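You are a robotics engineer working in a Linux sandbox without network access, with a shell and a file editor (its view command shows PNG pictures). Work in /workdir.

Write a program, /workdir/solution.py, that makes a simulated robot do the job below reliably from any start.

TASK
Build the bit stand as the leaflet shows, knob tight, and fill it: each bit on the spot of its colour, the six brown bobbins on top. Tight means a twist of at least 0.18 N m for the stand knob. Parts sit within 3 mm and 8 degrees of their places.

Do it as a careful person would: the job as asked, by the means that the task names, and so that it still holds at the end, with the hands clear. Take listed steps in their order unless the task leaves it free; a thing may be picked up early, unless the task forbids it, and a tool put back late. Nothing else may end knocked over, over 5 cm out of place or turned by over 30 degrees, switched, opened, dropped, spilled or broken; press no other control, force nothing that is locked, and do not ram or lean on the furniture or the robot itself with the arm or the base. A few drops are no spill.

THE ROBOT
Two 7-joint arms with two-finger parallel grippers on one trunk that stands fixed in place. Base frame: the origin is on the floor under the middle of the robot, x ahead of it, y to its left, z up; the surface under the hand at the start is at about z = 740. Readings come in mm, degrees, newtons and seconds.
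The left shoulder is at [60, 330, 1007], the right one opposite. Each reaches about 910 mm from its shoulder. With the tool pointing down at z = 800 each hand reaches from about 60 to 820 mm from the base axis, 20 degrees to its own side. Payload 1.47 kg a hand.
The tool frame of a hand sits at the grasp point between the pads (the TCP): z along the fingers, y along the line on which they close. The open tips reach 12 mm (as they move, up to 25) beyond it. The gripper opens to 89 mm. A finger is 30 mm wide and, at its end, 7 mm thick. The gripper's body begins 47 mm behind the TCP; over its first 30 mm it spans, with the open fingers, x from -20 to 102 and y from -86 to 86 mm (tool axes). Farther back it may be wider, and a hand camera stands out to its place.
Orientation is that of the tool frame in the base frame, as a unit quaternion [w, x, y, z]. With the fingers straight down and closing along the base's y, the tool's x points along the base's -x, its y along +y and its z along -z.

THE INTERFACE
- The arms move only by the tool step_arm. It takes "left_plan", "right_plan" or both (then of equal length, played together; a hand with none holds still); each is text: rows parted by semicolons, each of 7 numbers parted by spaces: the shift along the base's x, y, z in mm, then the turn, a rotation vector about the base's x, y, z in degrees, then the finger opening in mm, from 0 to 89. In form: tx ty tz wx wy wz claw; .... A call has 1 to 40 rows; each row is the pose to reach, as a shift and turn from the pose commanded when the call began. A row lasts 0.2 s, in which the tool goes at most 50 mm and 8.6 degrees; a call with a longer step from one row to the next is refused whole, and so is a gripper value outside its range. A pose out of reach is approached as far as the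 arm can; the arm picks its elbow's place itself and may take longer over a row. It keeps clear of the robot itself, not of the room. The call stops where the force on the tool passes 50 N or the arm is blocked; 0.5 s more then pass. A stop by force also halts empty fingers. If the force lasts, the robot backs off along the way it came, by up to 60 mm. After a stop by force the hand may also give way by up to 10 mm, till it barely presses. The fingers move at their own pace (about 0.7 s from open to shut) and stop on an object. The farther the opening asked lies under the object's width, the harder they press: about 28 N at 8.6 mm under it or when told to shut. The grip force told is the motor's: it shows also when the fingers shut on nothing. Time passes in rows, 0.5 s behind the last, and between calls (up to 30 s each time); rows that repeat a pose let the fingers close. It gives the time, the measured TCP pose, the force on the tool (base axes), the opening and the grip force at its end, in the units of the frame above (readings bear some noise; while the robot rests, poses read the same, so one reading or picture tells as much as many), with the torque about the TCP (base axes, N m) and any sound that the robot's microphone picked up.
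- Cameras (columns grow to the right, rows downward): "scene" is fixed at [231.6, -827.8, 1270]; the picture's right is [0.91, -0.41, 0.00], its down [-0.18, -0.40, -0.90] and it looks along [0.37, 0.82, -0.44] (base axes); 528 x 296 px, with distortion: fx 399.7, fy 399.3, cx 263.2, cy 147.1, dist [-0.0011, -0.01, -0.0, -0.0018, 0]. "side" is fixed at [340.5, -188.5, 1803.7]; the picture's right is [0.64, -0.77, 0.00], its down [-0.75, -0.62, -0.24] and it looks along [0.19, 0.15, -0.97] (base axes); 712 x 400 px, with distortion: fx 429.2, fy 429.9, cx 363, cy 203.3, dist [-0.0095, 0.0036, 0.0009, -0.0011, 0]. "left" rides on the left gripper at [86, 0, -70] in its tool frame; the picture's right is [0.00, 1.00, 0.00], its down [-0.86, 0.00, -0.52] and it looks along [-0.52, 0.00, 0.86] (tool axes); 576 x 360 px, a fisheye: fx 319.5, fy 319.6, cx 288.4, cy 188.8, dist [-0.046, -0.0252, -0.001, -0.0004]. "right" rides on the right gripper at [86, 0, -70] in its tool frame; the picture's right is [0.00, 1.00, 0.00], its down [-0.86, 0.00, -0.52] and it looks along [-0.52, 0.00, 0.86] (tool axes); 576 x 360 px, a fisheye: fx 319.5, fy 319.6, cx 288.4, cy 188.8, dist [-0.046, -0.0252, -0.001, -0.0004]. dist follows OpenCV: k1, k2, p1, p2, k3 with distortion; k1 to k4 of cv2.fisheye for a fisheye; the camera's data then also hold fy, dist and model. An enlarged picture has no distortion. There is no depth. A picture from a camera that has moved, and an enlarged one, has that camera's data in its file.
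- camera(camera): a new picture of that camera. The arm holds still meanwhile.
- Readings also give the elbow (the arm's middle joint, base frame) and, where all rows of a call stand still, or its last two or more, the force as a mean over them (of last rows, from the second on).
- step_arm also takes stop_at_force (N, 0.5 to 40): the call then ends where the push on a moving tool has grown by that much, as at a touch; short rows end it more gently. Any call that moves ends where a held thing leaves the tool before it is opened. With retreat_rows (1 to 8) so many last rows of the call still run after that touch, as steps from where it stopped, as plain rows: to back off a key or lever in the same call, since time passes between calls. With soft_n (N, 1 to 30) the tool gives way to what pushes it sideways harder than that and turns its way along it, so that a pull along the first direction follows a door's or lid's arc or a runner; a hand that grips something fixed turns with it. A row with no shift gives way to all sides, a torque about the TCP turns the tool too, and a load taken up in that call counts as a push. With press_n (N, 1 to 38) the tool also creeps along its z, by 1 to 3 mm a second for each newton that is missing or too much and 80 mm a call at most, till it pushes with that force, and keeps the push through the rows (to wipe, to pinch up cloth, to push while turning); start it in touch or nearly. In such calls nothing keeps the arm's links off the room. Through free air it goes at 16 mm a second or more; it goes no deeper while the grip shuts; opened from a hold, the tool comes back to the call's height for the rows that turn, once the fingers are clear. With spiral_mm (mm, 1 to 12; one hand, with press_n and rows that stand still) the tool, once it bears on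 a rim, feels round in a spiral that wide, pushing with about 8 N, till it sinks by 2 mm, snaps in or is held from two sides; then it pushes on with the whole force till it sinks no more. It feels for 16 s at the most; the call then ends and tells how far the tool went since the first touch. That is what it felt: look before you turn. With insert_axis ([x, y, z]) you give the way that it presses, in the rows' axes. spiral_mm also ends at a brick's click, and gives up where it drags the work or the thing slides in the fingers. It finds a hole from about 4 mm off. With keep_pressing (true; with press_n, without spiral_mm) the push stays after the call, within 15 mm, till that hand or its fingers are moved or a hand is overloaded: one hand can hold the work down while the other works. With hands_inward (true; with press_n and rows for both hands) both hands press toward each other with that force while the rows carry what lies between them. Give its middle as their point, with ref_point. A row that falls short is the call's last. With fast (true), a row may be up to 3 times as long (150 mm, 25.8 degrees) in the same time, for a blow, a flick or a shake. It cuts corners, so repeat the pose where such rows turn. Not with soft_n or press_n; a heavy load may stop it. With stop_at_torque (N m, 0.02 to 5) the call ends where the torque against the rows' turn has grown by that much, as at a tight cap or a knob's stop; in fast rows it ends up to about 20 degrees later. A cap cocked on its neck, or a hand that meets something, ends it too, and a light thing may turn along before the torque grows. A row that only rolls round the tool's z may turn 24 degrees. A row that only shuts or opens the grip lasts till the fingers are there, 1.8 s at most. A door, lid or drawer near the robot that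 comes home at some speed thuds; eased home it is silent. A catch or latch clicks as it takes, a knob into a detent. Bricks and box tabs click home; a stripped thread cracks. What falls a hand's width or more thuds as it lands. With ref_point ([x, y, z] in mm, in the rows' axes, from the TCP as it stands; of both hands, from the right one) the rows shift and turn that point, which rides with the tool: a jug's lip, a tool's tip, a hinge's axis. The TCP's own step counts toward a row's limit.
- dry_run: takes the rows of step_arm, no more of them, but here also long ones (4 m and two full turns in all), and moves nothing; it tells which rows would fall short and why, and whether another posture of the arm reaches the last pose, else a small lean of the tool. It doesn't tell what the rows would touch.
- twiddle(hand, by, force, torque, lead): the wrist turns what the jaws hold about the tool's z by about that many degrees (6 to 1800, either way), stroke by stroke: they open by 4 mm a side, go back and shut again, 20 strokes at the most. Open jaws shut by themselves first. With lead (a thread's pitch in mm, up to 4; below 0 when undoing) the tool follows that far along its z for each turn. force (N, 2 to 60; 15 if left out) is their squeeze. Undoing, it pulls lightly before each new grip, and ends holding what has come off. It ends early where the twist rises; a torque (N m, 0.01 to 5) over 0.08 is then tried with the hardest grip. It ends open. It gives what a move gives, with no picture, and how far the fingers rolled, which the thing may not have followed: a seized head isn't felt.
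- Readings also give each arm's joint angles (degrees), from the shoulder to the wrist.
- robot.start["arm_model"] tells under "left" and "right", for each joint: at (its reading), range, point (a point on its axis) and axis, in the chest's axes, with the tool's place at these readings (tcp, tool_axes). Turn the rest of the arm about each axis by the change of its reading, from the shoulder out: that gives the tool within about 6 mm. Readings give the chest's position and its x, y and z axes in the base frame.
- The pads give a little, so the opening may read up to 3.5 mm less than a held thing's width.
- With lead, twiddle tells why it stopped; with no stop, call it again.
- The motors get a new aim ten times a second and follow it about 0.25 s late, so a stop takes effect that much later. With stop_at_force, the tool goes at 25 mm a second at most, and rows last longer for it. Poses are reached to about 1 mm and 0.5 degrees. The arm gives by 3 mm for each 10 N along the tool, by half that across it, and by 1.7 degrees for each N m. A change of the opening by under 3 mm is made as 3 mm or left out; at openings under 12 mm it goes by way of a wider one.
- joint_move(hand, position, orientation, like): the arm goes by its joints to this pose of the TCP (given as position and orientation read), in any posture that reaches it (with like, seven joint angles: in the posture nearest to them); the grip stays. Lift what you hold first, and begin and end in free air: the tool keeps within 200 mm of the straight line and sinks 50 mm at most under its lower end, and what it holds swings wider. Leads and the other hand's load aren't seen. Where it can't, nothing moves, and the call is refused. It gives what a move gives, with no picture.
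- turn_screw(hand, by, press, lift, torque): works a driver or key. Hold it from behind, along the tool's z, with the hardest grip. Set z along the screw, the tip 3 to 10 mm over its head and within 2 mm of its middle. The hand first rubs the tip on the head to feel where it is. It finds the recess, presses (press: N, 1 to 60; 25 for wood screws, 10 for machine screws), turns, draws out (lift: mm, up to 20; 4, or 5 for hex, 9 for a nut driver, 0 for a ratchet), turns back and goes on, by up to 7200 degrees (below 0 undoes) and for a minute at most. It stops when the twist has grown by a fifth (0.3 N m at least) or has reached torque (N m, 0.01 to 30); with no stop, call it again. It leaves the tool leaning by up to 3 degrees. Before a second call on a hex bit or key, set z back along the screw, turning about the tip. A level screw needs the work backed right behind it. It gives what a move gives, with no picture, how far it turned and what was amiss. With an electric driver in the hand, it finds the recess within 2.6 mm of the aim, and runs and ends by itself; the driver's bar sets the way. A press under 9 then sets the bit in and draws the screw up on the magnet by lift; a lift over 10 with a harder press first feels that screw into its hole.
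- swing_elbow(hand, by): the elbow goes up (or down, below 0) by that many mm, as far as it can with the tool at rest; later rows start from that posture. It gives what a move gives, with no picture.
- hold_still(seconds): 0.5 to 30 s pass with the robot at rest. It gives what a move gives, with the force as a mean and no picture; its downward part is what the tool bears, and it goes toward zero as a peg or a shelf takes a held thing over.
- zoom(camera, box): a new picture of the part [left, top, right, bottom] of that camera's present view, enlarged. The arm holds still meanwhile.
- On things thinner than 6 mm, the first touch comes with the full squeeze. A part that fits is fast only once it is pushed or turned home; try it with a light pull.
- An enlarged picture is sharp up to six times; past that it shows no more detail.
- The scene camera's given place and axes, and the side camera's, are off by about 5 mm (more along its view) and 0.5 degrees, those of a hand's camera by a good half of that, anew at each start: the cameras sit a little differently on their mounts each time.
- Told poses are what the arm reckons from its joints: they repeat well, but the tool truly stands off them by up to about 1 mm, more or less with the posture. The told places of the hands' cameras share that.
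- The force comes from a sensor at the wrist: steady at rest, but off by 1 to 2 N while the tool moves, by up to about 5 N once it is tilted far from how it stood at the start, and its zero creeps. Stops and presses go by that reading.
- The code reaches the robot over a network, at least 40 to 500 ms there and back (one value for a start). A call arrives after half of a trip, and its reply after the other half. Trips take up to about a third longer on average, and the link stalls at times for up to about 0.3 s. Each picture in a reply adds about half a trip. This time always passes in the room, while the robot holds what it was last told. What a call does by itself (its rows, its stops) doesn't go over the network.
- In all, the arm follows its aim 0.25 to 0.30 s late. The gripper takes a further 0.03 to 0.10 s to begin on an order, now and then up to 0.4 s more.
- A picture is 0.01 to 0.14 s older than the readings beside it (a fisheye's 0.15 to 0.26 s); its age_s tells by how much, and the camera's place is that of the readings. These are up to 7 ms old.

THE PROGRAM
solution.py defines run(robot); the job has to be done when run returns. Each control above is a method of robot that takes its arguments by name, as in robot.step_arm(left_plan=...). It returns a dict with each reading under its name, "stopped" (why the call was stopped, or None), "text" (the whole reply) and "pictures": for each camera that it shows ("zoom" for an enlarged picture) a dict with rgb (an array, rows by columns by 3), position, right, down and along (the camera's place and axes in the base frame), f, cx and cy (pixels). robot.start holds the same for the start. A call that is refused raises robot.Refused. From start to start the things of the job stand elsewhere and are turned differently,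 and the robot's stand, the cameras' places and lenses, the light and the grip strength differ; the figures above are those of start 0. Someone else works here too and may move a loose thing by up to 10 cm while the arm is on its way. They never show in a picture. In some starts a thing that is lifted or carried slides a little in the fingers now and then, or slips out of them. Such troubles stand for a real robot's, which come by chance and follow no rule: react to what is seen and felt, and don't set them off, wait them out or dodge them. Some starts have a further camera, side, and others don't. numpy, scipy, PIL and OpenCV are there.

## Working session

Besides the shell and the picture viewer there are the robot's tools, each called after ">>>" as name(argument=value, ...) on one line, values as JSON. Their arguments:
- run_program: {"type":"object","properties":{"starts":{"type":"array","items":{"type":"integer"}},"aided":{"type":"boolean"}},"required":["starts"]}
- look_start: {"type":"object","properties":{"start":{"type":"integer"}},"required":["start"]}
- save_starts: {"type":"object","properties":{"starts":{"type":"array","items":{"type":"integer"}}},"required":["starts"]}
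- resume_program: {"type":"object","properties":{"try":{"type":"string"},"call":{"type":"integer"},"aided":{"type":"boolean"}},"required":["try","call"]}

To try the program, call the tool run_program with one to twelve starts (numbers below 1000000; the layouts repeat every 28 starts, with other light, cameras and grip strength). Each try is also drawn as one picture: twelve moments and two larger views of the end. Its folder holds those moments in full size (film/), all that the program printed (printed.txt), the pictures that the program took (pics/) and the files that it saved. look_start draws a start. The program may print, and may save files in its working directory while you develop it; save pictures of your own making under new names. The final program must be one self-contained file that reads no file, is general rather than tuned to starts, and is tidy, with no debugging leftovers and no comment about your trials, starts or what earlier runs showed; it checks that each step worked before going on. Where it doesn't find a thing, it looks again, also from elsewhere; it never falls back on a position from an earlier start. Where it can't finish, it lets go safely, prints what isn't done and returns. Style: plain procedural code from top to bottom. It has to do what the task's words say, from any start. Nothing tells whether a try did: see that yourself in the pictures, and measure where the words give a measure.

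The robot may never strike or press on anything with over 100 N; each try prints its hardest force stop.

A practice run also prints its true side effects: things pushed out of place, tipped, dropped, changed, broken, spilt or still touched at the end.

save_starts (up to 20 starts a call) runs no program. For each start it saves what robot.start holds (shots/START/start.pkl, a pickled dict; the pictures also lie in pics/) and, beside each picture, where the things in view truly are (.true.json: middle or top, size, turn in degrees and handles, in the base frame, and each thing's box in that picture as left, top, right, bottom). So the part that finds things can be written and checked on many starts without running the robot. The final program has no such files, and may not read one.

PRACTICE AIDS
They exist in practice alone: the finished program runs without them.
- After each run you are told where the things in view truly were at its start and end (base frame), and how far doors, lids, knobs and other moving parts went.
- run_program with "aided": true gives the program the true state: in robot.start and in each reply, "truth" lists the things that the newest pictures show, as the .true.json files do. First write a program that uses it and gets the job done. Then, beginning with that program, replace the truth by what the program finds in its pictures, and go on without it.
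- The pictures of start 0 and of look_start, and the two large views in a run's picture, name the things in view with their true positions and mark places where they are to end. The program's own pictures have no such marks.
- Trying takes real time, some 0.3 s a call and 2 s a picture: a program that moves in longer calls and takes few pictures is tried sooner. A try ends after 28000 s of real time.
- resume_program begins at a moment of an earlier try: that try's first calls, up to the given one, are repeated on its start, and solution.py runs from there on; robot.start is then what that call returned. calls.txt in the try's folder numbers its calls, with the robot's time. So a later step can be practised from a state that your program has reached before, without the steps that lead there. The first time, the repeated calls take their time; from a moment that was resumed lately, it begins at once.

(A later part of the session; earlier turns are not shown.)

```bash
cd /workdir && cat src/a_head.py src/b_arm.py
```

```text
"""Builds the bit stand and fills it. Lengths are in mm, angles in degrees, poses are (position, rotation matrix)."""
from types import SimpleNamespace as Record

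import cv2
import numpy as np
from scipy.optimize import least_squares
from scipy.spatial.transform import Rotation

cv2.setNumThreads(1)

HANDS = ("left", "right")
UP = np.array([0.0, 0.0, 1.0])
TABLE = 740.0
CRUISE = 975.0  # height of the TCP for long moves
WRIST = 247.0  # its distance from the middle of the wrist

rig = Record()  # the robot, its latest readings and its calibration
world = Record()  # what is known about the things on the table


class Setback(Exception):
    """A step did not work out; its caller looks again and repeats it."""


class Surprise(Setback):
    """The stand, or something else in the hand's way, is not where it was thought to be."""


TROUBLES = (Setback, ValueError, LookupError, cv2.error)  # the last three: a picture or a plan held nothing to reckon with


# ---------------------------------------------------------------- geometry

def length(v):
    return np.linalg.norm(v, axis=-1)


def unit(v):
    v = np.asarray(v, float)
    return v / np.maximum(length(v), 1e-9)[..., None]


def turn(vector):
    return Rotation.from_rotvec(np.array(vector, float), degrees=True).as_matrix()


def turn_between(old, new):
    return Rotation.from_matrix(new @ np.swapaxes(old, -1, -2)).as_rotvec(degrees=True)


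def spin(angle):
    return turn(np.multiply.outer(angle, UP))


def heading(angle):
    return spin(angle)[..., 0]


def azimuth(v):
    return np.degrees(np.arctan2(v[..., 1], v[..., 0]))


def wrap(angle, period=360.0):
    return (angle + period / 2) % period - period / 2


def flat(v):
    return np.asarray(v, float) * [1, 1, 0]


def at_height(point, z):
    return flat(point) + z * UP


def frame(z, x=(1, 0.12, 0.05)):
    """The rotation with this z axis whose x axis is nearest to x."""
    z = unit(z)
    x = unit(x - z * np.sum(z * x, -1, keepdims=True))
    return np.stack([x, np.cross(z, x), z], -1)


def ring(radius, z, centre=(0, 0), count=32):
    return radius * heading(np.arange(count) * 360 / count) + [centre[0], centre[1], z]


def solid(profile, centre=(0, 0), count=32):
    """Points on a convex turned body; the profile lists (height, radius)."""
    return np.vstack([ring(radius, z, centre, count) for z, radius in profile])


def changed(record, **fields):
    return Record(**{**vars(record), **fields})


def placed(thing, points):
    """Points of a thing's own frame in the frame that its pose is given in."""
    return points @ thing.R.T + thing.p


def within(p, R, thing):
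    """The thing with its pose given in the frame (p, R)."""
    return changed(thing, p=(thing.p - p) @ R, R=R.T @ thing.R)


def out_of(p, R, thing):
    return changed(thing, p=p + R @ thing.p, R=R @ thing.R)


def grid(*axes):
    return np.stack(np.meshgrid(*axes, indexing="ij"), -1)


# ---------------------------------------------------------------- arms

def connect(robot):
    start = robot.start
    rig.robot, rig.readings, rig.grip, rig.busy = robot, dict(start), None, None
    rig.claw = {hand: min(start[hand + "_grip_width"], 89) for hand in HANDS}
    rig.lens = {hand: start["pictures"].get(hand) or robot.camera(camera=hand)["pictures"][hand] for hand in HANDS}
    rig.offset = {hand: np.zeros(6) for hand in HANDS}
    rig.wood = {hand: np.array([0.14, -0.25]) for hand in HANDS}
    rig.arm = {}
    chest, chest_axes = np.array(start["chest position"]), np.array(start["chest axes"])
    for hand in HANDS:
        model = start["arm_model"][hand]
        rig.arm[hand] = Record(
            at=np.array(model["at"]), range=np.array(model["range"]), points=chest + model["point"] @ chest_axes,
            axes=unit(model["axis"] @ chest_axes), tcp=chest + model["tcp"] @ chest_axes,
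            tool=(model["tool_axes"] @ chest_axes).T)


def shoulder(hand):
    return rig.arm[hand].points[0]


def side_of(hand):
    return 1 if hand == "left" else -1


def other(hand):
    return "left" if hand == "right" else "right"


def pose(hand):
    w, x, y, z = rig.readings[hand + "_orientation"]
    return np.array(rig.readings[hand + "_position"], float), Rotation.from_quat([x, y, z, w]).as_matrix()


def opening(hand):
    return rig.readings[hand + "_grip_width"]


def load(hand):
    return -rig.readings[hand + "_ft_force"][2]


def forward(hand, joints):
    """For rows of joint angles: the tool's poses, and a point and an axis for every joint."""
    arm = rig.arm[hand]
    turns = turn(((joints - arm.at)[..., None] * arm.axes).reshape(-1, 3)).reshape(-1, 7, 3, 3)
    R, shift = np.tile(np.eye(3), (len(joints), 1, 1)), 0
    points, axes = [], []
    for i in range(7):
        points.append(R @ arm.points[i] + shift)
        axes.append(R @ arm.axes[i])
        R = R @ turns[:, i]
        shift = points[i] - R @ arm.points[i]
    return R @ arm.tcp + shift, R @ arm.tool, np.stack(points, 1), np.stack(axes, 1)


def postures(hand, p, R):
    """Elbow-up joint angles for rows of tool poses, and how many degrees each leaves to spare (below 0: out of reach)."""
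    arm = rig.arm[hand]
    p, R = np.reshape(p, (-1, 3)), np.reshape(R, (-1, 3, 3))
    joints = np.tile([0.0, 15, 0, 100, 0, 55, 0], (len(p), 1))
    joints[:, 0] = arm.axes[0, 2] * azimuth(p - WRIST * R[:, :, 2] - shoulder(hand))
    stiffness = np.array([0, 0, 0.3, 0, 0.1, 0])
    for i in range(32):
        tcp, tool, points, axes = forward(hand, joints)
        miss = np.hstack([(p - tcp) / 300, np.cross(tool[:, :, 2], R[:, :, 2])])
        tilts = np.cross(tool[:, None, :, 2], np.cross(axes, tool[:, None, :, 2]))
        J = np.concatenate([np.cross(axes, tcp[:, None] - points) / 300, tilts], 2)[:, :6]
        JJ = J @ J.transpose(0, 2, 1)
        pull = -np.radians(joints[:, :6]) * stiffness * (i < 24)
        wish = J @ miss[..., None] + 1e-3 * pull[..., None]
        change = np.degrees(np.linalg.solve(JJ + 1e-3 * np.eye(6), wish)[..., 0])
        joints[:, :6] += change * np.minimum(1, 20 / (np.abs(change).max(1, keepdims=True) + 1e-9))
    tcp, tool, points, axes = forward(hand, joints)
    joints[:, 6] = np.sum(turn_between(tool, R) * axes[:, 6], 1)
    spare = np.minimum(joints - arm.range[:, 0], arm.range[:, 1] - joints).min(1)
    elbow = (points[:, 3] - shoulder(hand)) * [1, side_of(hand), 1]
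    behind = np.where(elbow[:, 0] < 30, 32 - elbow[:, 1], 99)  # the elbow stays off what is behind and beside the shoulder
    across = np.minimum(length(flat(points[:, 5] - shoulder(other(hand)))) - 300, side_of(hand) * points[:, 5, 1] + 260) / 3
    spare = np.min([spare, joints[:, 3] - 27, behind, across], 0)
    missed = (length(p - tcp) > 1) | (np.sum(tool[:, :, 2] * R[:, :, 2], 1) < 0.9999)
    return joints, np.where(missed, -99, spare)


def command(name, **arguments):
    try:
        reply = getattr(rig.robot, name)(**arguments)
    except rig.robot.Refused as refusal:
        raise Setback(f"{name} was refused: {refusal}")
    rig.readings.update(reply)
    return reply


def play(hand, rows, **options):
    """Plays rows of (shift, turn) at the present opening; tells why the call stopped, if it did."""
    plan = "; ".join(" ".join(f"{v:.3f}" for v in [*row, rig.claw[hand]]) for row in rows)
    stopped = command("step_arm", **{hand + "_plan": plan}, **options)["stopped"]
    if stopped and "left the tool" in stopped:
        raise Setback("the part slipped out of the fingers")
    return stopped


def bump(hand):
    """Notes the pose in which the hand met something, so that it comes from another side next time."""
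    world.bumps.append(pose(hand))
    raise Surprise(f"the {hand} hand met something on its way")


def arrive(hand, p, stopped):
    if stopped:
        bump(hand)
    if length(pose(hand)[0] - p) > 6:
        raise Surprise(f"the {hand} hand did not get where it was sent")


def rows_to(hand, p, R=None, stride=40.0):
    p0, R0 = pose(hand)
    whole = np.r_[p - p0, np.zeros(3) if R is None else turn_between(R0, R)]
    count = int(np.clip(np.ceil(max(length(whole[:3]) / stride, length(whole[3:]) / 8)), 1, 40))
    return np.outer(np.arange(1, count + 1) / count, whole)


def glide(hand, p, R=None, **options):
    """Moves the tool along a straight line; goes on once if it falls short, as it does after a push."""
    stopped = play(hand, rows_to(hand, p, R), **options)
    if not stopped and length(pose(hand)[0] - p) > 2.5:
        stopped = play(hand, rows_to(hand, p, R), **options)
    arrive(hand, p, stopped)


def nudge(hand, shift, **options):
    glide(hand, pose(hand)[0] + shift, **options)


def feel_down(hand, depth, force=3, stride=None, up=UP, **options):
    """Lowers the tool till it touches; tells how far it went."""
    before = pose(hand)[0]
    play(hand, rows_to(hand, before - depth * up, stride=stride or max(2, depth / 12)), stop_at_force=force, **options)
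    return (before - pose(hand)[0]) @ up


def set_claw(hand, width):
    rig.claw[hand] = float(np.clip(width, 0, 89))
    play(hand, np.zeros((3, 6)))


def swing(hand, goal, p=None, R=None, splits=3):
    """Goes to a posture by the joints. Where the tool would sag or stray on the way, goes by a raised halfway posture."""
    path = np.linspace(rig.readings[hand + "_joint angles"], goal, 11)
    tcps, tools = forward(hand, path)[:2]
    strays = tcps - np.linspace(tcps[0], tcps[-1], 11)
    if splits == 0 or (strays[:, 2].min() > -30 and length(strays).max() < 150):
        x, y, z, w = Rotation.from_matrix(tools[-1] if R is None else R).as_quat().tolist()
        position = (tcps[-1] if p is None else p).tolist()
        try:
            reply = command("joint_move", hand=hand, position=position, orientation=[w, x, y, z], like=goal.tolist())
        except Setback:
            if splits == 0:
                raise
        else:
            if reply["stopped"]:
                raise Setback(f"the {hand} arm was stopped on its way: {reply['stopped']}")
            return
    halfways = path[5] + np.outer(np.arange(-20, 21), [0, 0.6, 0, 0.8, 0, 0, 0])
    swing(hand, halfways[np.abs(forward(hand, halfways)[0][:, 2] - tcps[[0, -1], 2].mean() - 15).argmin()], splits=splits - 1)
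    swing(hand, goal, p, R, splits - 1)


def joint_move(hand, p, R):
    joints, spare = postures(hand, p, R)
    if spare[0] < 3:
        raise Setback(f"a pose is out of the {hand} arm's reach")
    swing(hand, joints[0], p, R)


def above(hand, p, R, share=1.0):
    """The point at this share of the way up to cruising height; that way bends inward where the arm would be stretched."""
    lift = np.maximum(CRUISE - p[..., 2:], 0) * UP
    reach = p + lift - WRIST * R[..., 2] - shoulder(hand)
    return p + share * lift - share ** 2 * np.clip(length(reach) - 700, 0, 0.4 * length(lift))[..., None] * unit(flat(reach))


def climb(hand, p, R, shares, **options):
    """Follows the way up from a pose, or down to it."""
    points = np.array([above(hand, p, R, share) for share in shares])
    arrive(hand, points[-1], play(hand, np.c_[points - pose(hand)[0], 0 * points], **options))


def rise(hand):
    if pose(hand)[0][2] < CRUISE - 15:
        climb(hand, *pose(hand), np.linspace(0, 1, 7)[1:])


def park(hand):
    """Takes the hand to its side of the table, from where its camera overlooks the stand."""
    p, inward = np.array([450, 495 * side_of(hand), 1015]), unit([0.3, -side_of(hand), 0])
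    if length(pose(hand)[0] - p) > 20:
        rise(hand)
        joint_move(hand, p, frame(0.5 * inward - UP, -inward))


def travel(hand, p, R):
    """Goes up, over and carefully down to a pose, with the other arm out of the way unless it is at work."""
    if rig.busy != other(hand):
        park(other(hand))
    rise(hand)
    joint_move(hand, above(hand, p, R), R)
    if p[2] < CRUISE - 1:
        climb(hand, p, R, np.linspace(1, 0, 7)[1:], stop_at_force=5)
```

```bash
cd /workdir && cat src/c_eye.py src/d_models.py
```

```text
# ---------------------------------------------------------------- hand cameras

CAMERA_AT = np.array([86.3, 0.0, -69.8])
CAMERA_AXES = frame([-0.517, 0, 0.856], [0, 1, 0])


def camera_pose(eye, target, outward):
    """The tool pose that puts the camera at eye, looking at target, with the fingers on the side opposite to outward."""
    along = unit(target - eye)
    R = frame(along, np.cross(along, outward)) @ CAMERA_AXES.T
    return eye - R @ CAMERA_AT, R


def look(hand, target, span, wait=0.6):
    """An enlarged picture that shows about span mm around the target."""
    if wait:
        command("hold_still", seconds=wait)
    p, R = pose(hand)
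    lens = rig.lens[hand]
    x, y, z = ray = (R.T @ (target - p) - CAMERA_AT - rig.offset[hand][:3]) @ CAMERA_AXES
    angle = np.arctan2(np.hypot(x, y), z)
    radius = lens["f"] * angle * (1 + lens["dist"][0] * angle ** 2 + lens["dist"][1] * angle ** 4)
    half = int(np.clip(lens["f"] * np.arctan(span / 2 / length(ray)), 40, 170))
    height, width = lens["rgb"].shape[:2]
    middle = np.clip([lens["cx"], lens["cy"]] + radius * unit([x, y]), half, [width - half, height - half])
    u, v = (int(c) for c in middle)
    picture = command("zoom", camera=hand, box=[u - half, v - half, u + half, v + half])["pictures"]["zoom"]
    return view_of(picture, hand)


def view_of(picture, hand):
    image = np.log(cv2.GaussianBlur(picture["rgb"].astype(np.float32), (0, 0), 0.9) + 12)
    tool = frame(picture["along"], np.array(picture["right"])) @ CAMERA_AXES.T
    view = mounted(Record(hand=hand, image=image, backdrop=np.median(image[::8, ::8], (0, 1)), f=picture["f"], tool=tool,
                          centre=np.array([picture["cx"], picture["cy"]]), tcp=picture["position"] - tool @ CAMERA_AT))
    clear = np.ones(image.shape[:2], np.uint8)
    for points, _ in finger_shape(opening(hand)):
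        finger = np.vstack([points, points + [0, 10 * np.sign(points[0, 1]), -30]])
        cv2.fillConvexPoly(clear, cv2.convexHull(project(view, view.tcp + finger @ tool.T).astype(np.int32)), 0)
    view.clear = cv2.erode(clear, np.ones((5, 5)))
    return view


def mounted(view, offset=None):
    """The view from a camera that sits off its told place by a shift and a turn in the tool's axes."""
    offset = rig.offset[view.hand] if offset is None else offset
    return changed(view, eye=view.tcp + view.tool @ (CAMERA_AT + offset[:3]), axes=(view.tool @ turn(offset[3:]) @ CAMERA_AXES).T)


def project(view, points):
    c = (points - view.eye) @ view.axes.T
    return c[..., :2] / np.maximum(c[..., 2:], 1) * view.f + view.centre


def inside(view, pixels, margin=3):
    """Whether pixels lie in the picture and clear of the fingers."""
    nearest = np.clip(pixels, margin, np.array(view.clear.shape[::-1]) - 1 - margin)
    return (nearest == pixels).all(-1) & (view.clear[nearest[..., 1].astype(int), nearest[..., 0].astype(int)] > 0)


def sample(image, pixels):
    pixels = pixels.astype(np.float32)
    return cv2.remap(image, pixels[..., 0], pixels[..., 1], cv2.INTER_LINEAR, borderMode=cv2.BORDER_REPLICATE)


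def seen_at(view, points):
    """The colours seen at a table of points."""
    return sample(view.image, project(view, points))


# ---------------------------------------------------------------- fitting a shape's outline to pictures
# A shape is a list of convex parts (points, rank). A part of rank above 0 hides the outlines of parts of no higher rank.

def hull(view, points):
    pixels = project(view, points)
    order = cv2.convexHull(pixels.astype(np.float32), returnPoints=False)[:, 0]
    order = np.append(order, order[0])
    sides = np.diff(pixels[order], axis=0)
    return Record(points=points[order], pixels=pixels[order], sides=length(sides) + 1e-9, normals=unit(sides[:, ::-1] * [1, -1]),
                  low=pixels.min(0), high=pixels.max(0))


def covers(part, pixels):
    return (pixels @ part.normals.T - np.sum(part.pixels[:-1] * part.normals, 1)).max(1) < 1.5


def outline(view, shape, p, R, screens=()):
    """Points along a shape's visible outline, denser where it bends, and its normals in the picture. Screens stand before it."""
    parts = [(hull(view, points @ R.T + p), rank) for points, rank in shape]
    blocks = parts + [(hull(view, points), np.inf) for points in screens]
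    found_points, found_normals = [], []
    for part, rank in parts:
        bends = length(np.roll(part.normals, 1, 0) - np.roll(part.normals, -1, 0))
        weights = part.sides + bends * part.sides.sum() / 30
        ends = np.cumsum(weights)
        along = np.arange(1, ends[-1], max(3, ends[-1] / 300))
        k = np.searchsorted(ends, along)
        share = ((ends[k] - along) / weights[k])[:, None]
        points = part.points[k] * share + part.points[k + 1] * (1 - share)
        pixels = project(view, points)
        keep = inside(view, pixels)
        for block, block_rank in blocks:
            overlaps = block is not part and (block.low < part.high).all() and (block.high > part.low).all()
            if overlaps and block_rank >= max(rank, 1):
                keep &= ~covers(block, pixels)
        found_points.append(points[keep])
        found_normals.append(part.normals[k][keep])
    return np.vstack(found_points), np.vstack(found_normals)


def edge_profiles(view, points, normals, reach):
    """How clear (0 to 1) an edge along the outline is, at every half pixel across it."""
    steps = np.arange(-reach - 1, reach + 1.01, 0.5)
    line = project(view, points)[:, None] + steps[None, :, None] * normals[:, None]
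    tangents = (normals[:, ::-1] * [1, -1])[:, None]
    before, here, after = (sample(view.image, line + k * tangents) for k in (-1.5, 0, 1.5))
    mean = (before + here + after) / 3
    strength = np.maximum(length(mean[:, 4:] - mean[:, :-4]) / 2 - 0.7 * length(after - before)[:, 2:-2] / 3, 0)
    return strength / (strength + 0.04)


def outline_motion(view, points, normals, pivot):
    """The pixels that outline points move along their normals for each mm of shift and degree of turn."""
    c = (points - view.eye) @ view.axes.T
    gain = np.c_[normals, -np.sum(normals * c[:, :2], 1) / c[:, 2]] * (view.f / c[:, 2:]) @ view.axes
    return np.c_[gain, np.radians(np.cross(points - pivot, gain))]


def profile_at(profiles, offsets):
    rows, width = profiles.shape
    columns = np.clip(np.rint(offsets * 2 + (width - 1) / 2).astype(np.int32), 0, width - 1)
    return profiles.ravel()[columns + np.arange(rows) * width]


def nearest_edges(profiles, offsets):
    rows, width = np.arange(len(profiles)), profiles.shape[1]
    steps = (np.arange(width) - (width - 1) / 2) / 2
    k = np.clip((profiles * np.exp(-0.5 * ((steps - offsets[:, None]) / 1.5) ** 2)).argmax(1), 2, width - 3)
    for _ in range(2):
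        left, here, right = profiles[rows, k - 1], profiles[rows, k], profiles[rows, k + 1]
        k = np.clip(k + (right > here) - (left > np.maximum(here, right)), 2, width - 3)
    left, here, right = profiles[rows, k - 2], profiles[rows, k], profiles[rows, k + 2]
    return steps[k] + np.clip(0.5 * (left - right) / np.minimum(left - 2 * here + right, -1e-4), -0.5, 0.5), here


def freedom(shifts=(0, 0, 0), turns=(0, 0, 0), axes=np.eye(3)):
    """The ways in which a fit may change a pose, each by its likely amount, along and about the given axes."""
    return np.array([np.r_[axes[:, i] * s, 0, 0, 0] for i, s in enumerate(shifts) if s]
                    + [np.r_[0, 0, 0, axes[:, i] * a] for i, a in enumerate(turns) if a])


def fit(views, shape, p, R, ways, screens=(), scales=(1, 0.3, 0.1)):
    """The pose near (p, R) in which the shape's outline lies best on edges in all views, and how well it does (0 to 1)."""
    chance = np.random.default_rng(0)
    total, score = np.zeros(len(ways)), 0.0
    for scale in scales:
        traces = [(view, *outline(view, shape, p, R, screens)) for view in views]
        if sum(len(points) for _, points, _ in traces) < 20:
            return p, R, 0.0
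        motion = np.vstack([outline_motion(*trace, p) for trace in traces]) @ ways.T
        reach = int(np.clip(2.5 * scale * length(motion).max() + 3, 5, 80))
        profiles = np.vstack([edge_profiles(*trace, reach) for trace in traces if len(trace[1])])
        some = slice(None, None, max(1, len(motion) // 250))
        change, spread = np.zeros(len(ways)), np.eye(len(ways)) * scale ** 2
        blur = scale * np.sqrt(np.mean(length(motion) ** 2))
        while blur > 0.7:
            blurred = cv2.GaussianBlur(profiles[some], (0, 0), sigmaX=max(0.6 * blur, 1), sigmaY=0.01)
            trials = np.vstack([change, chance.multivariate_normal(change, spread, 500)])
            merit = profile_at(blurred, trials @ motion[some].T).mean(1) - 0.003 * length(trials + total) ** 2
            best = trials[np.argsort(-merit)[:25]]
            change, spread, blur = best[:5].mean(0), 0.6 * np.cov(best.T) + 0.25 * spread, 0.62 * blur
        for _ in range(3):
            edges, clarity = nearest_edges(profiles, motion @ change)
            weight = clarity ** 2 / (1 + ((edges - motion @ change) / 0.7) ** 2)
            stiffness = motion.T @ (weight[:, None] * motion) + np.eye(len(ways))
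            change = np.linalg.solve(stiffness, motion.T @ (weight * edges) - total)
        total += change
        p, R = p + change @ ways[:, :3], turn(change @ ways[:, 3:]) @ R
        score = float(profile_at(profiles, motion @ change).mean())
    return p, R, score


# ---------------------------------------------------------------- shapes of the parts and of the hand
# Every part is a turned body. Its frame sits on its axis at its waist, with z upward as assembled.

SHANK = 1.45  # radius
HEADS = {  # (height above the shank's tip, radius)
    "grey": [(32, 11), (39, 11), (41, 3)],
    "green": [(30, 5.4), (42, 9.7)],
    "blue": [(36.1 + 7.9 * np.sin(a), 7.9 * np.cos(a)) for a in np.radians(np.arange(-75, 91, 15))],
    "orange": [(28, 6.5), (38, 6.5), (41.5, 5.9), (44.5, 4.5), (48, 1.3)],
    "pink": [(30, 8), (42, 8), (42.7, 3)],
    "purple": [(32, 9.5), (34, 11), (39, 11), (41, 9.5)],
    "red": [(31, 10.1), (42, 10.1)],
    "yellow": [(33, 11.1), (41, 11.1)],
    "black": [(27.1, 6), (42.3, 6), (47.1, 2.8)],
    "white": [(28, 7), (36, 7), (48, 1.4)],
    "brown": [(29.1, 6.5), (42, 6.5)],
}
LOWER_BITS = ("grey", "green", "blue", "orange", "pink", "purple", "red", "yellow", "black", "white")  # the leaflet's order
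SPOTS = ("white", "black", "yellow", "red", "purple", "pink", "orange", "blue", "green", "grey")  # anticlockwise from above
BASE_RADIUS, BASE_THICKNESS, ROD_HEIGHT, THREAD_PITCH = 90.0, 21.3, 98.5, 1.5
SOCKET_HEIGHT, SOCKET_FLOOR = 12.3, -0.5  # above the wood
MAT_THICKNESS, RACK_THICKNESS = 9.0, 4.0
BASE_SOCKETS = ring(66, 0, count=10)
TIER_SOCKETS = ring(34.3, 11, count=6)
SEATS = {"spacer": 0.0, "tier": 30.3, "knob": 87.7}  # heights above the base's top

SHANK_PROFILE = [(0, 0.65), (0.4, 1.15), (1.2, SHANK)]
PROFILES = {colour: [SHANK_PROFILE + [(head[0][0], SHANK)], head] for colour, head in HEADS.items()}
PROFILES["spacer"] = [[(0, 14.5), (0.5, 15), (29.5, 15), (30, 14.5)]]
PROFILES["tier"] = [[(0, 45), (11, 45)], [(11, 10.9), (57.7, 10.9)]]
PROFILES["knob"] = [[(0, 11.2), (18.3, 11.2)], [(18.3, 15.1), (28, 15.1), (33.5, 9)]]
FACES = {  # circles on the end faces: (the way they face, height, radius)
    "spacer": [(1, 30, 14.5), (1, 30, 5.2), (-1, 0, 14.5), (-1, 0, 5.2)],
    "tier": [(1, 57.7, 10.9), (1, 57.7, 5), (-1, 0, 45), (-1, 0, 4.7)],
    "knob": [(1, 33.5, 9), (-1, 0, 11.2), (-1, 0, 4.2)],
}
WAIST = {  # height at which a part is gripped
    "grey": 35.5, "green": 40.5, "blue": 36.1, "orange": 34, "pink": 36, "purple": 36.5, "red": 36.5, "yellow": 37,
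    "black": 34.7, "white": 32.5, "brown": 35.5, "spacer": 15, "tier": 46, "knob": 23,
}
PROFILES = {kind: [np.array(profile) - [WAIST[kind], 0] for profile in profiles] for kind, profiles in PROFILES.items()}
SHADES = {  # least and most log brightness, against the picture's median
    "grey": (-0.6, 0.25), "white": (0.25, 2), "black": (-3, -0.55), "brown": (-1.2, 0.5), "spacer": (-3, 0.1), "knob": (-3, 0.1),
}
TINTS = {  # log red and blue over green, against the base's wood
    "grey": (-0.17, 0.24), "green": (-0.6, -0.12), "blue": (-0.51, 0.62), "orange": (0.36, -0.37), "pink": (0.26, 0.33),
    "purple": (0.17, 0.76), "red": (0.7, 0.1), "yellow": (0.01, -0.79), "black": (-0.17, 0.26), "white": (-0.15, 0.19),
    "brown": (0.22, -0.09), "spacer": (0.12, 0.06), "knob": (0.15, 0.04),
}


def socket_shape(foot):
    top = foot[2] + SOCKET_HEIGHT
    return [(solid([(foot[2], 4.9), (top - 0.5, 4.9), (top, 4.4)], foot, 20), 2), (ring(3.05, top, foot, 20), 3)]


def sockets_shape(feet):
    return [part for foot in feet for part in socket_shape(foot)]


def slab(size, z):
    return grid([-size[0] / 2, size[0] / 2], [-size[1] / 2, size[1] / 2], [z]).reshape(-1, 3)


SHAPES = {kind: [(solid(profile), rank + 1) for rank, profile in enumerate(profiles)] for kind, profiles in PROFILES.items()}
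SHAPES["tier"] += sockets_shape(TIER_SOCKETS - WAIST["tier"] * UP)
BASE_SHAPE = [(ring(14.4, 0, foot), 0) for foot in BASE_SOCKETS] + sockets_shape(BASE_SOCKETS)
ROD_SHAPE = [(solid([(0, 4), (ROD_HEIGHT - 1, 4), (ROD_HEIGHT, 3)]), 3)]
MAT_SIZE, LEAFLET_SIZE, LEAFLET_LEAN = (310, 761), (297, 420), 20
RACKS = [((88, 204), grid([-26.8, 26.8], np.arange(-2, 3) * 42.3, [0]).reshape(-1, 3)),  # size, posts
         ((82, 115), grid([-24.7, 24.7], np.arange(-1, 2) * 42.4, [0]).reshape(-1, 3))]


def finger_drop(width):
    """How much less far the fingers reach at this opening than when nearly shut."""
    return 54.9 - np.sqrt(55 ** 2 - (width / 2 - 9) ** 2)


def finger_shape(width):
    shape = []
    for half, inner, outer, back, front, corner in ((15, 0, 2, -13.5, 23.5, 3), (16, 2, 7, -15.5, 25, 4)):
        arc = corner * heading(np.arange(0, 91, 22.5))[:, :2]
        quarter = arc + [half - corner, (front - back) / 2 - corner]
        rim = np.vstack([quarter * signs for signs in ((1, 1), (1, -1), (-1, 1), (-1, -1))])
        rim[:, 1] += (front + back) / 2 - finger_drop(width)
        for side in (-1, 1):
            faces = [np.insert(rim, 1, side * (width / 2 + y), 1) for y in (inner, outer)]
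            shape.append((np.vstack(faces), 2 if inner == 0 else 1))
    return shape
```

```bash
cd /workdir && cat src/e_scene.py
```

```text
# ---------------------------------------------------------------- finding the mat, the racks, the leaflet and the base

CELL = 1.5  # of the map of the table
MAP = grid(310 + CELL * np.arange(400), -600 + CELL * np.arange(800), [0])[:, :, 0]
OVERHEAD = Record(eye=1e4 * UP, axes=np.diag([1.0, -1, -1]), f=1e4, centre=np.array([500, 500]), clear=np.ones((1000, 1000)))


def chroma(colour):
    return colour[..., [0, 2]] - colour[..., [1]]


def tint(view, colour):
    return chroma(colour) - rig.wood[view.hand]


def colours_at(views, points):
    """The tints seen at these points, from all views that show them."""
    return np.vstack([tint(view, sample(view.image, project(view, points[None])))[0, inside(view, project(view, points))]
                      for view in views])


def edge_field(image, blur):
    """Per pixel, the direction across the edge there as a complex number of twice its angle, of size 0 to 1."""
    slope = (cv2.Sobel(image, -1, 1, 0) + 1j * cv2.Sobel(image, -1, 0, 1)) / 8
    field = np.sum(slope ** 2, -1) / (np.sum(np.abs(slope) ** 2, -1) + 0.025 ** 2)
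    return cv2.GaussianBlur(np.dstack([field.real, field.imag]).astype(np.float32), (0, 0), blur)


def table_map(views, z, measure):
    """The mean over the views of a measure of their pictures, laid flat on the map at this height."""
    total, count = 0, 1e-6
    for view in views:
        pixels = project(view, MAP + z * UP)
        shown = inside(view, pixels, 8)[..., None]
        total, count = total + shown * measure(view, sample(cv2.blur(view.image, (3, 3)), pixels)), count + shown
    return total / count


def match(spectrum, cells, across, allowed=True):
    """How well and where (row, column) an outline lies best on an edge field; its cells and normals are complex numbers."""
    pattern = np.zeros(spectrum.shape, np.complex64)
    np.add.at(pattern, (np.rint(cells.imag).astype(int), np.rint(cells.real).astype(int)), across ** 2 / len(cells))
    score = np.fft.ifft2(spectrum * np.fft.fft2(pattern).conj()).real * allowed
    return score.max(), np.unravel_index(score.argmax(), score.shape)


def match_flat(views, shape, z, angles, allowed=True):
    """The place and turn at which the shape, seen from above at this height, lies best on edges."""
    spectrum = np.fft.fft2(table_map(views, z, lambda view, image: edge_field(image, 1.2)) @ [1, 1j])
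    points, normals = outline(OVERHEAD, shape, np.zeros(3), np.eye(3))
    cells, across = points @ [1j, 1, 0] / CELL, normals @ [1j, -1]
    matches = [match(spectrum, cells * phase, across * phase, allowed) for phase in np.exp(-1j * np.radians(angles))]
    best = np.argmax([score for score, _ in matches])
    return MAP[matches[best][1]] + z * UP, spin(angles[best])


def showing(views, points):
    return [view for view in views if inside(view, project(view, np.atleast_2d(points))).any()]


def showing_whole(views, point, radius):
    return [view for view in views if inside(view, project(view, point + ring(radius, 0, count=12))).all()]


def find_base(views, z, leeway):
    """Finds the base by its rim and spots, with its top near this height; their colours tell how it is turned."""
    p, R = match_flat(views, BASE_SHAPE[:10] + [(ring(BASE_RADIUS, -1, count=90), 0)], z, range(0, 36, 2))
    views = showing(views, p + BASE_SOCKETS)
    p, R, _ = fit(views, BASE_SHAPE, p, R, freedom((2, 2, leeway), (0, 0, 1.5)))
    seen = {i: colours_at(views, p + R @ foot + ring(11, 0)) for i, foot in enumerate(BASE_SOCKETS) if views}
    seen = {i: np.median(tints, 0) for i, tints in seen.items() if len(tints) > 8}
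    if len(seen) < 6:
        raise Setback("the base is not in sight")
    R = R @ spin(36 * np.argmin([sum(length(seen[i] - TINTS[SPOTS[i - k]]) for i in seen) for k in range(10)]))
    screens = [body for job in world.jobs if job.done for body in bodies(out_of(p, R, job))]
    p, R, score = fit(views, BASE_SHAPE, p, R, freedom((0.5, 0.5, 0), (0, 0, 0.5)), screens, scales=(1, 0.3))
    if score < 0.35:
        raise Setback("the base is not in sight")
    world.base = Record(p=p, R=R)


def find_slab(views, size, posts, z, angles):
    shape = [(slab(size, 0), 0)]
    p, R = match_flat(views, shape, z, angles)
    p, R, _ = fit(views, shape + sockets_shape(posts), p, R, freedom((1.5, 1.5, 0), (0, 0, angles[1] - angles[0])))
    return Record(p=p, R=R, size=size, posts=posts)


def find_leaflet(views):
    """The leaflet's foot is where the table beyond the mat turns paper white."""
    paper = table_map(views, world.table, lambda view, image: 1.0 * (tint(view, image) @ [-1, 1] > 0.17)[..., None])[..., 0] > 0.5
    beyond = (MAP - world.mat.p) @ world.mat.R[:, 0] > MAT_SIZE[0] / 2 + 4
    patch = cv2.morphologyEx((paper & beyond).astype(np.uint8), cv2.MORPH_OPEN, np.ones((3, 5)))
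    columns = np.flatnonzero(patch.sum(0) > 4)
    foot = MAP[patch.argmax(0)[columns], columns]
    world.leaflet = None
    if len(foot) > 100:
        foot = foot[np.abs(foot[:, 0] - np.median(foot[:, 0])) < 15]
        windows = np.abs(foot[:, 1] - MAP[0, :, 1:2]) < LEAFLET_SIZE[1] / 2
        middle = MAP[0, windows.sum(1) == windows.sum(1).max(), 1].mean()
        along = np.median(foot[len(foot) // 2:] - foot[:(len(foot) + 1) // 2], 0)
        p, R = np.array([np.median(foot[:, 0]), middle, world.table]), spin(azimuth(along) - 90) @ turn([0, LEAFLET_LEAN - 90, 0])
        p, R, _ = fit(views, [(slab(LEAFLET_SIZE, 0) + [LEAFLET_SIZE[0] / 2, 0, 0], 0)], p, R, freedom((2, 6, 0), (0, 0, 0.5)))
        world.leaflet = Record(p=p, R=R)


def find_furnishings(views):
    mat_top = world.base.p[2] - BASE_THICKNESS
    world.table = mat_top - MAT_THICKNESS
    world.mat = find_slab(views, MAT_SIZE, np.empty((0, 3)), mat_top, np.arange(-10, 10.1, 0.5))
    near = azimuth(world.mat.R[:, 0]) + np.arange(-12, 12.1, 1.5)
    world.racks = [find_slab(views, size, posts, mat_top + RACK_THICKNESS, near) for size, posts in RACKS]
    find_leaflet(views)


def ground(points):
    """The height of the table, mat, rack or base under each point."""
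    height = np.full(np.shape(points)[:-1], world.table)
    for top in [world.mat] + world.racks:
        height = np.where((np.abs((points - top.p) @ top.R[:, :2]) < np.array(top.size) / 2).all(-1), top.p[2], height)
    return np.where(length(flat(points - world.base.p)) < BASE_RADIUS, world.base.p[2], height)


def behind_leaflet(points):
    if world.leaflet is None:
        return np.zeros(np.shape(points)[:-1], bool)
    local = (flat(points) - flat(world.leaflet.p)) @ world.leaflet.R
    return (local[..., 0] > 5) & (np.abs(local[..., 1]) < LEAFLET_SIZE[1] / 2 + 40)


# ---------------------------------------------------------------- finding the loose parts

TILTS = ((0, 1), (12, 10), (23, 24), (37, 24), (55, 45), (76, 72), (90, 72), (110, 72), (130, 45), (155, 18), (180, 1))
AXES = np.vstack([UP * np.cos(np.radians(tilt)) + ring(np.sin(np.radians(tilt)), 0, count=count) for tilt, count in TILTS])


def depth_below(kind, axis):
    """How far the part reaches below its waist when its axis points this way."""
    z, radius = np.vstack(PROFILES[kind]).T
    slope = np.asarray(axis)[..., 2:]
    return np.max(radius * np.sqrt(np.maximum(1 - slope ** 2, 0)) - z * slope, -1)


def girth(kind):
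    return 2 * PROFILES[kind][-1][:, 1].max()


def along_ray(view, pixel, z):
    ray = np.append((pixel - view.centre) / view.f, 1) @ view.axes
    return view.eye + np.multiply.outer((z - view.eye[2]) / ray[2], ray)


def bodies(part):
    return [placed(part, points) for points, _ in SHAPES[part.kind]]


def likeness(view, kind, colours):
    """How well (0 to 1) colours of this view suit a kind of part."""
    spread = 0.15 if kind in SEATS else 0.08 + 0.1 * length(np.subtract(TINTS[kind], TINTS["grey"]))
    darkest, lightest = SHADES.get(kind, (-1.2, 0.7))
    if kind in SEATS and length(tint(view, view.backdrop)) < 0.15:  # the bare table is of a like tint, but paler
        lightest = -0.2
    light = (colours - view.backdrop).mean(-1)
    return np.exp(-0.5 * (length(tint(view, colours) - TINTS[kind]) / spread) ** 4) * (light > darkest) * (light < lightest)


def sheen(middle, one_side, other_side):
    """How much (0 to 1) the middle looks like a steel shank between its sides."""
    brighter = np.maximum(middle[..., 2] - np.maximum(one_side[..., 2], other_side[..., 2]), 0)
    unlike = np.sqrt(np.maximum(np.sum((middle - one_side) * (middle - other_side), -1), 0))
    return np.maximum(brighter / (brighter + 0.08), 0.6 * unlike / (unlike + 0.15))


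def peaks(values, size, least):
    rows, columns = np.nonzero((values == cv2.dilate(values, np.ones((size, size)))) & (values > least))
    return np.c_[columns, rows]


def patch_hints(likes):
    """Patches of a part's colour."""
    for kind, like in likes.items():
        core = 8 if kind in SEATS else 3
        like = cv2.morphologyEx(like, cv2.MORPH_CLOSE, np.ones((1, 1) if kind == "grey" else (8, 8)))
        patch = cv2.GaussianBlur(like, (0, 0), core) - cv2.GaussianBlur(like, (0, 0), 3 * core + 3)
        yield from ((kind, pixel) for pixel in peaks(patch, 11, 0.4))


def disc_hints(image, likes):
    """Grey discs: the grey bit on its head shows nothing else."""
    spokes = grid(np.arange(-13, 14), np.arange(-13, 14)) @ [1j, 1]
    rim = (np.abs(np.abs(spokes) - girth("grey") / 2) < 0.8) * np.exp(2j * np.angle(spokes))
    rim, disc, field = rim / np.abs(rim).sum(), np.abs(spokes) < 9, edge_field(image, 0.7)
    roundness = cv2.filter2D(field[..., 0], -1, rim.real) + cv2.filter2D(field[..., 1], -1, rim.imag)
    grey = cv2.filter2D(likes["grey"], -1, disc / disc.sum()) > 0.85
    yield from (("grey", pixel) for pixel in peaks(roundness * grey, 11, 0.35))


def shank_hints(image, likes):
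    """Heads at the ends of bright thin lines."""
    ways, lines = heading(np.arange(0, 180, 6))[:, :2], []
    for x, y in ways:
        shifts = [np.array([[1, 0, k * y], [0, 1, -k * x]]) for k in (-3, 3)]
        sides = [cv2.warpAffine(image, shift, image.shape[1::-1], borderMode=cv2.BORDER_REPLICATE) for shift in shifts]
        stroke = cv2.line(np.zeros((27, 27), np.float32), *((round(13 + k * x), round(13 + k * y)) for k in (-12, 12)), 1)
        lines.append(cv2.filter2D(sheen(image, *sides), -1, stroke / stroke.sum()))
    lines = np.array(lines)
    for column, row in peaks(lines.max(0), 13, 0.45):
        for side in (-1, 1):
            path = [column, row] + side * np.outer(np.arange(17, 25), ways[lines[:, row, column].argmax()])
            yield from ((kind, path.mean(0)) for kind in HEADS if sample(likes[kind], path[None]).mean() > 0.5)


def hints(view):
    """Kinds and pixels of possible parts, from the picture scaled to a pixel per mm."""
    scale = length(along_ray(view, view.centre, world.table + 15) - view.eye) / view.f
    image = cv2.resize(view.image, None, fx=scale, fy=scale, interpolation=cv2.INTER_AREA)
    likes = {kind: likeness(view, kind, image).astype(np.float32) for kind in TINTS}
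    found = [*patch_hints(likes), *disc_hints(image, likes), *shank_hints(image, likes)]
    return [(kind, (pixel + 0.5) / scale - 0.5) for kind, pixel in found]


def shank_sheen(view, kind, waists, axes):
    """For rows of poses of a bit, the mean sheen along its shank; a neutral 0.3 where that is out of sight."""
    heights = np.r_[-8, -4, np.linspace(3, HEADS[kind][0][0] - 2, 10)] - WAIST[kind]
    line = waists[:, None] + heights[:, None] * axes[:, None]
    across = np.cross(axes, unit(view.eye - waists))
    pixels = [project(view, line + k * unit(across)[:, None]) for k in (0, -3, 3)]
    facing = np.sum(axes * unit(view.eye - waists), 1, keepdims=True)
    bare = (heights[-1] + 2 - heights) * length(across)[:, None] > facing * girth(kind) / 2
    marks = np.where(bare & inside(view, pixels[0]), sheen(*(sample(view.image, row) for row in pixels)), 0.3)
    return marks[:, 2:].mean(1) * (1 - 0.7 * marks[:, :2].min(1) ** 2)


def credit(view, kind, waists, axes):
    """For rows of poses, how well (0 to 1) the view bears them out: the part's colour just inside its rim, another outside."""
    z, radius = np.vstack(PROFILES[kind][kind in HEADS:]).T
    sight = frame(waists - view.eye)
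    around = (sight @ ring(1, 0, count=16).T).transpose(0, 2, 1)
    slope = np.sum(around * axes[:, None], -1, keepdims=True)
    k = np.argmax(z * slope + radius * np.sqrt(np.maximum(1 - slope ** 2, 0)), -1)[..., None]
    rim = z[k] * axes[:, None] + radius[k] * unit(around - slope * axes[:, None])
    rim, around = (np.hstack([v, (v + np.roll(v, 1, 1)) / 2]) for v in (rim, around))
    pixels = [project(view, waists[:, None] + rim + step * around) for step in (-1.6, 1.6)]
    inner, outer = (sample(view.image, row) for row in pixels)
    contrast = length(inner - outer)
    marks = (0.15 + 0.85 * likeness(view, kind, inner)) * contrast / (contrast + 0.15)
    marks *= 1 - 0.5 * likeness(view, kind, outer) * (kind != "grey")
    head = np.where(inside(view, pixels[1]), marks, 0.25).mean(1)
    return np.sqrt(head * (0.15 + 0.85 * shank_sheen(view, kind, waists, axes))) if kind in HEADS else head


def floors_at(view, pixel):
    """The heights on which a part at this pixel could rest."""
    tier_top = world.base.p[2] + SEATS["tier"] + TIER_SOCKETS[0, 2]
    off_axis = length(flat(along_ray(view, pixel, tier_top + 7) - world.base.p)) if job_of("tier").done else np.inf
    return [ground(along_ray(view, pixel, world.table + 20))] * int(off_axis > 38) + [tier_top] * int(off_axis < 65)


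def best_poses(views, kind, pixel, floor):
    """The likeliest way in which a part could rest near this pixel of the first view, and others of much the same outline."""
    slant = np.abs(AXES[:, 2])
    odds = np.where((slant < 0.4) | (slant == 1) | (kind == "spacer"), 1, 0.8)
    waists, axes = along_ray(views[0], pixel, floor + depth_below(kind, AXES)) + 4 * flat(AXES) * (kind == "knob"), AXES
    for final in (False, True):
        score = np.mean([credit(view, kind, waists, axes) for view in views], 0) * odds
        if not final:
            chosen = np.r_[np.argsort(-score)[:10], np.argsort(-score * (slant > 0.6))[:6 * (kind in SEATS)], 0, -1]
            shifts = np.vstack([0 * UP, ring(0.09 * girth(kind), 0, count=8), ring(0.2 * girth(kind), 0, count=14)])
            waists = (waists[chosen, None] + shifts).reshape(-1, 3)
            axes, odds = (np.repeat(v[chosen], len(shifts), 0) for v in (axes, odds))
    along = axes @ axes[score.argmax()]
    rivals = [np.abs(along) < 0.6] * (kind in SEATS) + [along < 0] * (kind == "knob")
    best = [np.argmax(score * among) for among in [True] + rivals]
    return [Record(kind=kind, p=waists[i], R=frame(axes[i]), score=score[i]) for i in best]


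def tilting(part, angle):
    """A part's freedom to tilt; the tier's turn about its axis counts as well."""
    return freedom(turns=(angle, angle, angle * (part.kind == "tier")), axes=part.R)


def across_sight(view, part, shift, tilt, depth=0):
    """A part's freedom to shift across the line of sight, to tilt, and to shift along that line."""
    return np.vstack([freedom((shift, shift, depth), axes=frame(part.p - view.eye)), tilting(part, tilt)])


def refit(views, part, ways, screens=(), shape=None):
    """The part's pose from these views, near the given one."""
    facing = unit(np.mean([view.eye for view in views], 0) - part.p) @ part.R[:, 2]
    faces = [(height, radius) for side, height, radius in FACES.get(part.kind, []) if side * facing > 0.4]
    rings = [(ring(radius, height - WAIST[part.kind]), 4 + i) for i, (height, radius) in enumerate(faces)]
    p, R, score = fit(views, (shape or SHAPES[part.kind]) + rings, part.p, part.R, ways, screens)
    return Record(kind=part.kind, p=p, R=R, score=score)


def same_place(one, another):
    """Whether two guesses claim the same head or the same shank."""
    middles = [placed(part, PROFILES[part.kind][0][:, 0].mean() * UP) for part in (one, another)]
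    reach = 0.35 * (girth(one.kind) + girth(another.kind))
    return length(flat(one.p - another.p)) < reach or (
        length(flat(middles[0] - middles[1])) < 14 and abs(np.cross(one.R[:, 2], another.R[:, 2])[2]) < 0.15
        and abs(np.cross(one.R[:, 2], middles[0] - middles[1])[2]) < 3 and one.R[:, 2] @ another.R[:, 2] < 0)


def tier_guesses(view):
    """For every tilt against the line of sight, the pose of the tier in which its outline lies best on the view's edges."""
    scale = length(along_ray(view, view.centre, world.table) - view.eye) / view.f / 2
    field = edge_field(cv2.resize(view.image, None, fx=scale, fy=scale, interpolation=cv2.INTER_AREA), 1) @ [1, 1j]
    spectrum = np.fft.fft2(field.astype(np.complex64), [32 * (side // 32 + 2) for side in field.shape])
    (disc, _), hub = SHAPES["tier"][:2]
    for tilt in range(0, 181, 12):
        R = turn([0, tilt, 0])
        points, normals = outline(OVERHEAD, [(disc, 1 if tilt < 90 else 3), hub], np.zeros(3), R)
        score, cell, size, phase = max(
            ((*match(spectrum, points @ [1, -1j, 0] * size * phase, normals @ [1, 1j] * phase), size, phase)
             for size in (0.52, 0.57, 0.63) for phase in np.exp(2j * np.pi * np.arange(30) / 30)), key=lambda entry: entry[0])
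        pixel = (np.flip(cell) + 0.5) / scale - 0.5
        ray = np.append(pixel - view.centre, view.f) @ view.axes
        R = frame(ray, [phase.real, phase.imag, 0] @ view.axes) @ OVERHEAD.axes @ R
        p = view.eye + ray * scale / size
        if length(flat(p - world.base.p)) > BASE_RADIUS:
            p = along_ray(view, pixel, ground(p) + depth_below("tier", R[:, 2]))
        yield Record(kind="tier", p=p, R=R, score=score, view=view)


def measure_tier(views, guess, depth, angles=range(0, 60, 12)):
    """The tier's pose near a guess from one of these views, which may be this far off along the line of sight."""
    views = [guess.view] + [view for view in showing(views, guess.p) if view.hand == guess.view.hand and view is not guess.view]
    ways = across_sight(guess.view, guess, 4, 5, depth)
    tier = max((refit(views, changed(guess, R=guess.R @ spin(angle)), ways) for angle in angles), key=lambda tier: tier.score)
    tier = refit(views, tier, across_sight(guess.view, tier, 3, 4, 2))
    above_table = tier.p[2] - depth_below("tier", tier.R[:, 2]) > world.table - 12
    return changed(tier, score=(tier.score + 0.15) * above_table, view=guess.view)


def find_tier(views):
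    """The tier is looked for flat and off the base, by the rim of its disc; after a setback, also in any other pose."""
    p, R = match_flat(views, [(ring(45, 0, count=90), 0)], world.table + 18, [0], length(flat(MAP - world.base.p)) > 110)
    found = [measure_tier(views, Record(kind="tier", p=p + (WAIST["tier"] - 11) * UP, R=R, view=view), 3)
             for view in showing(views, p)[:1]]
    if job_of("tier").setbacks and not any(tier.score > 0.75 for tier in found):
        guesses = sorted((guess for view in views for guess in tier_guesses(view)), key=lambda guess: -guess.score)
        fits = [measure_tier(views, guess, 7, [0]) for guess in guesses[:16 + 3 * len(views)]]
        tier = measure_tier(views, max(fits, key=lambda tier: tier.score), 3)
        found += [tier] * int(tier.score > 0.58)
    return [Record(kind="tier", p=tier.p, R=tier.R, score=tier.score) for tier in found]


def mean_credit(views, part):
    return np.mean([credit(view, part.kind, part.p[None], part.R[None, :, 2]) for view in views])


def wholeness(views, part):
    """How well (0 to 1) the part's outline lies on edges all the way round."""
    traces = [(view, *outline(view, SHAPES[part.kind], part.p, part.R)) for view in views]
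    clarity = np.concatenate([edge_profiles(*trace, 1).max(1) for trace in traces if len(trace[1])] or [[0]])
    return np.exp(np.log(clarity + 0.05).mean())


def on_stand(part):
    return length(flat(part.p - world.base.p)) < BASE_RADIUS


def certainty(views, part):
    """How sure (0 to 1) a fitted guess is. A grey head has the mat's colour, so it takes an unbroken outline to tell one.
    The green bit's shank slopes and so looks dull; but off the stand nothing else has the colour of its head."""
    looks = mean_credit(views, part)
    if part.kind == "grey":
        return min(wholeness(views, part), looks + 0.12) + 0.03
    return np.sqrt(part.score * looks) + 0.1 * (part.kind == "green" and not on_stand(part))


def explained(view, kind, pixel):
    """Whether this pixel shows a part of this kind that is fitted already."""
    return any(covers(hull(view, bodies(part)[-1]), pixel[None])[0] for part in fitted() if part.kind == kind)


def detect(views, kinds):
    """The parts of these kinds that the views show, the surest first."""
    guesses = []
    for view in views:
        for kind, pixel in hints(view):
            if kind not in kinds or not inside(view, pixel, 8) or explained(view, kind, pixel):
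                continue
            for floor in floors_at(view, pixel):
                point = along_ray(view, pixel, floor + 7)
                if not behind_leaflet(point):
                    seeing = [view] + [v for v in showing_whole(views, point, 18) if v is not view and v.hand == view.hand]
                    guesses += [(guess, seeing) for guess in best_poses(seeing, kind, pixel, floor)]
    parts = find_tier(views) if "tier" in kinds and views else []
    for guess, seeing in sorted(guesses, key=lambda entry: -entry[0].score):
        if guess.score > 0.3 and not any(same_place(part, guess) and part.score > 0.65 and part.kind in HEADS for part in parts):
            shift, tilt = (2.5, 10) if guess.kind in SEATS else (1.5, 6)
            part = refit(seeing, guess, across_sight(seeing[0], guess, shift, tilt, 4 * (len(seeing) > 1)))
            parts.append(changed(part, score=certainty(seeing, part)))
    parts.sort(key=lambda part: -part.score)
    return [part for i, part in enumerate(parts) if part.score > 0.45 and not any(same_place(part, surer) for surer in parts[:i])]
```

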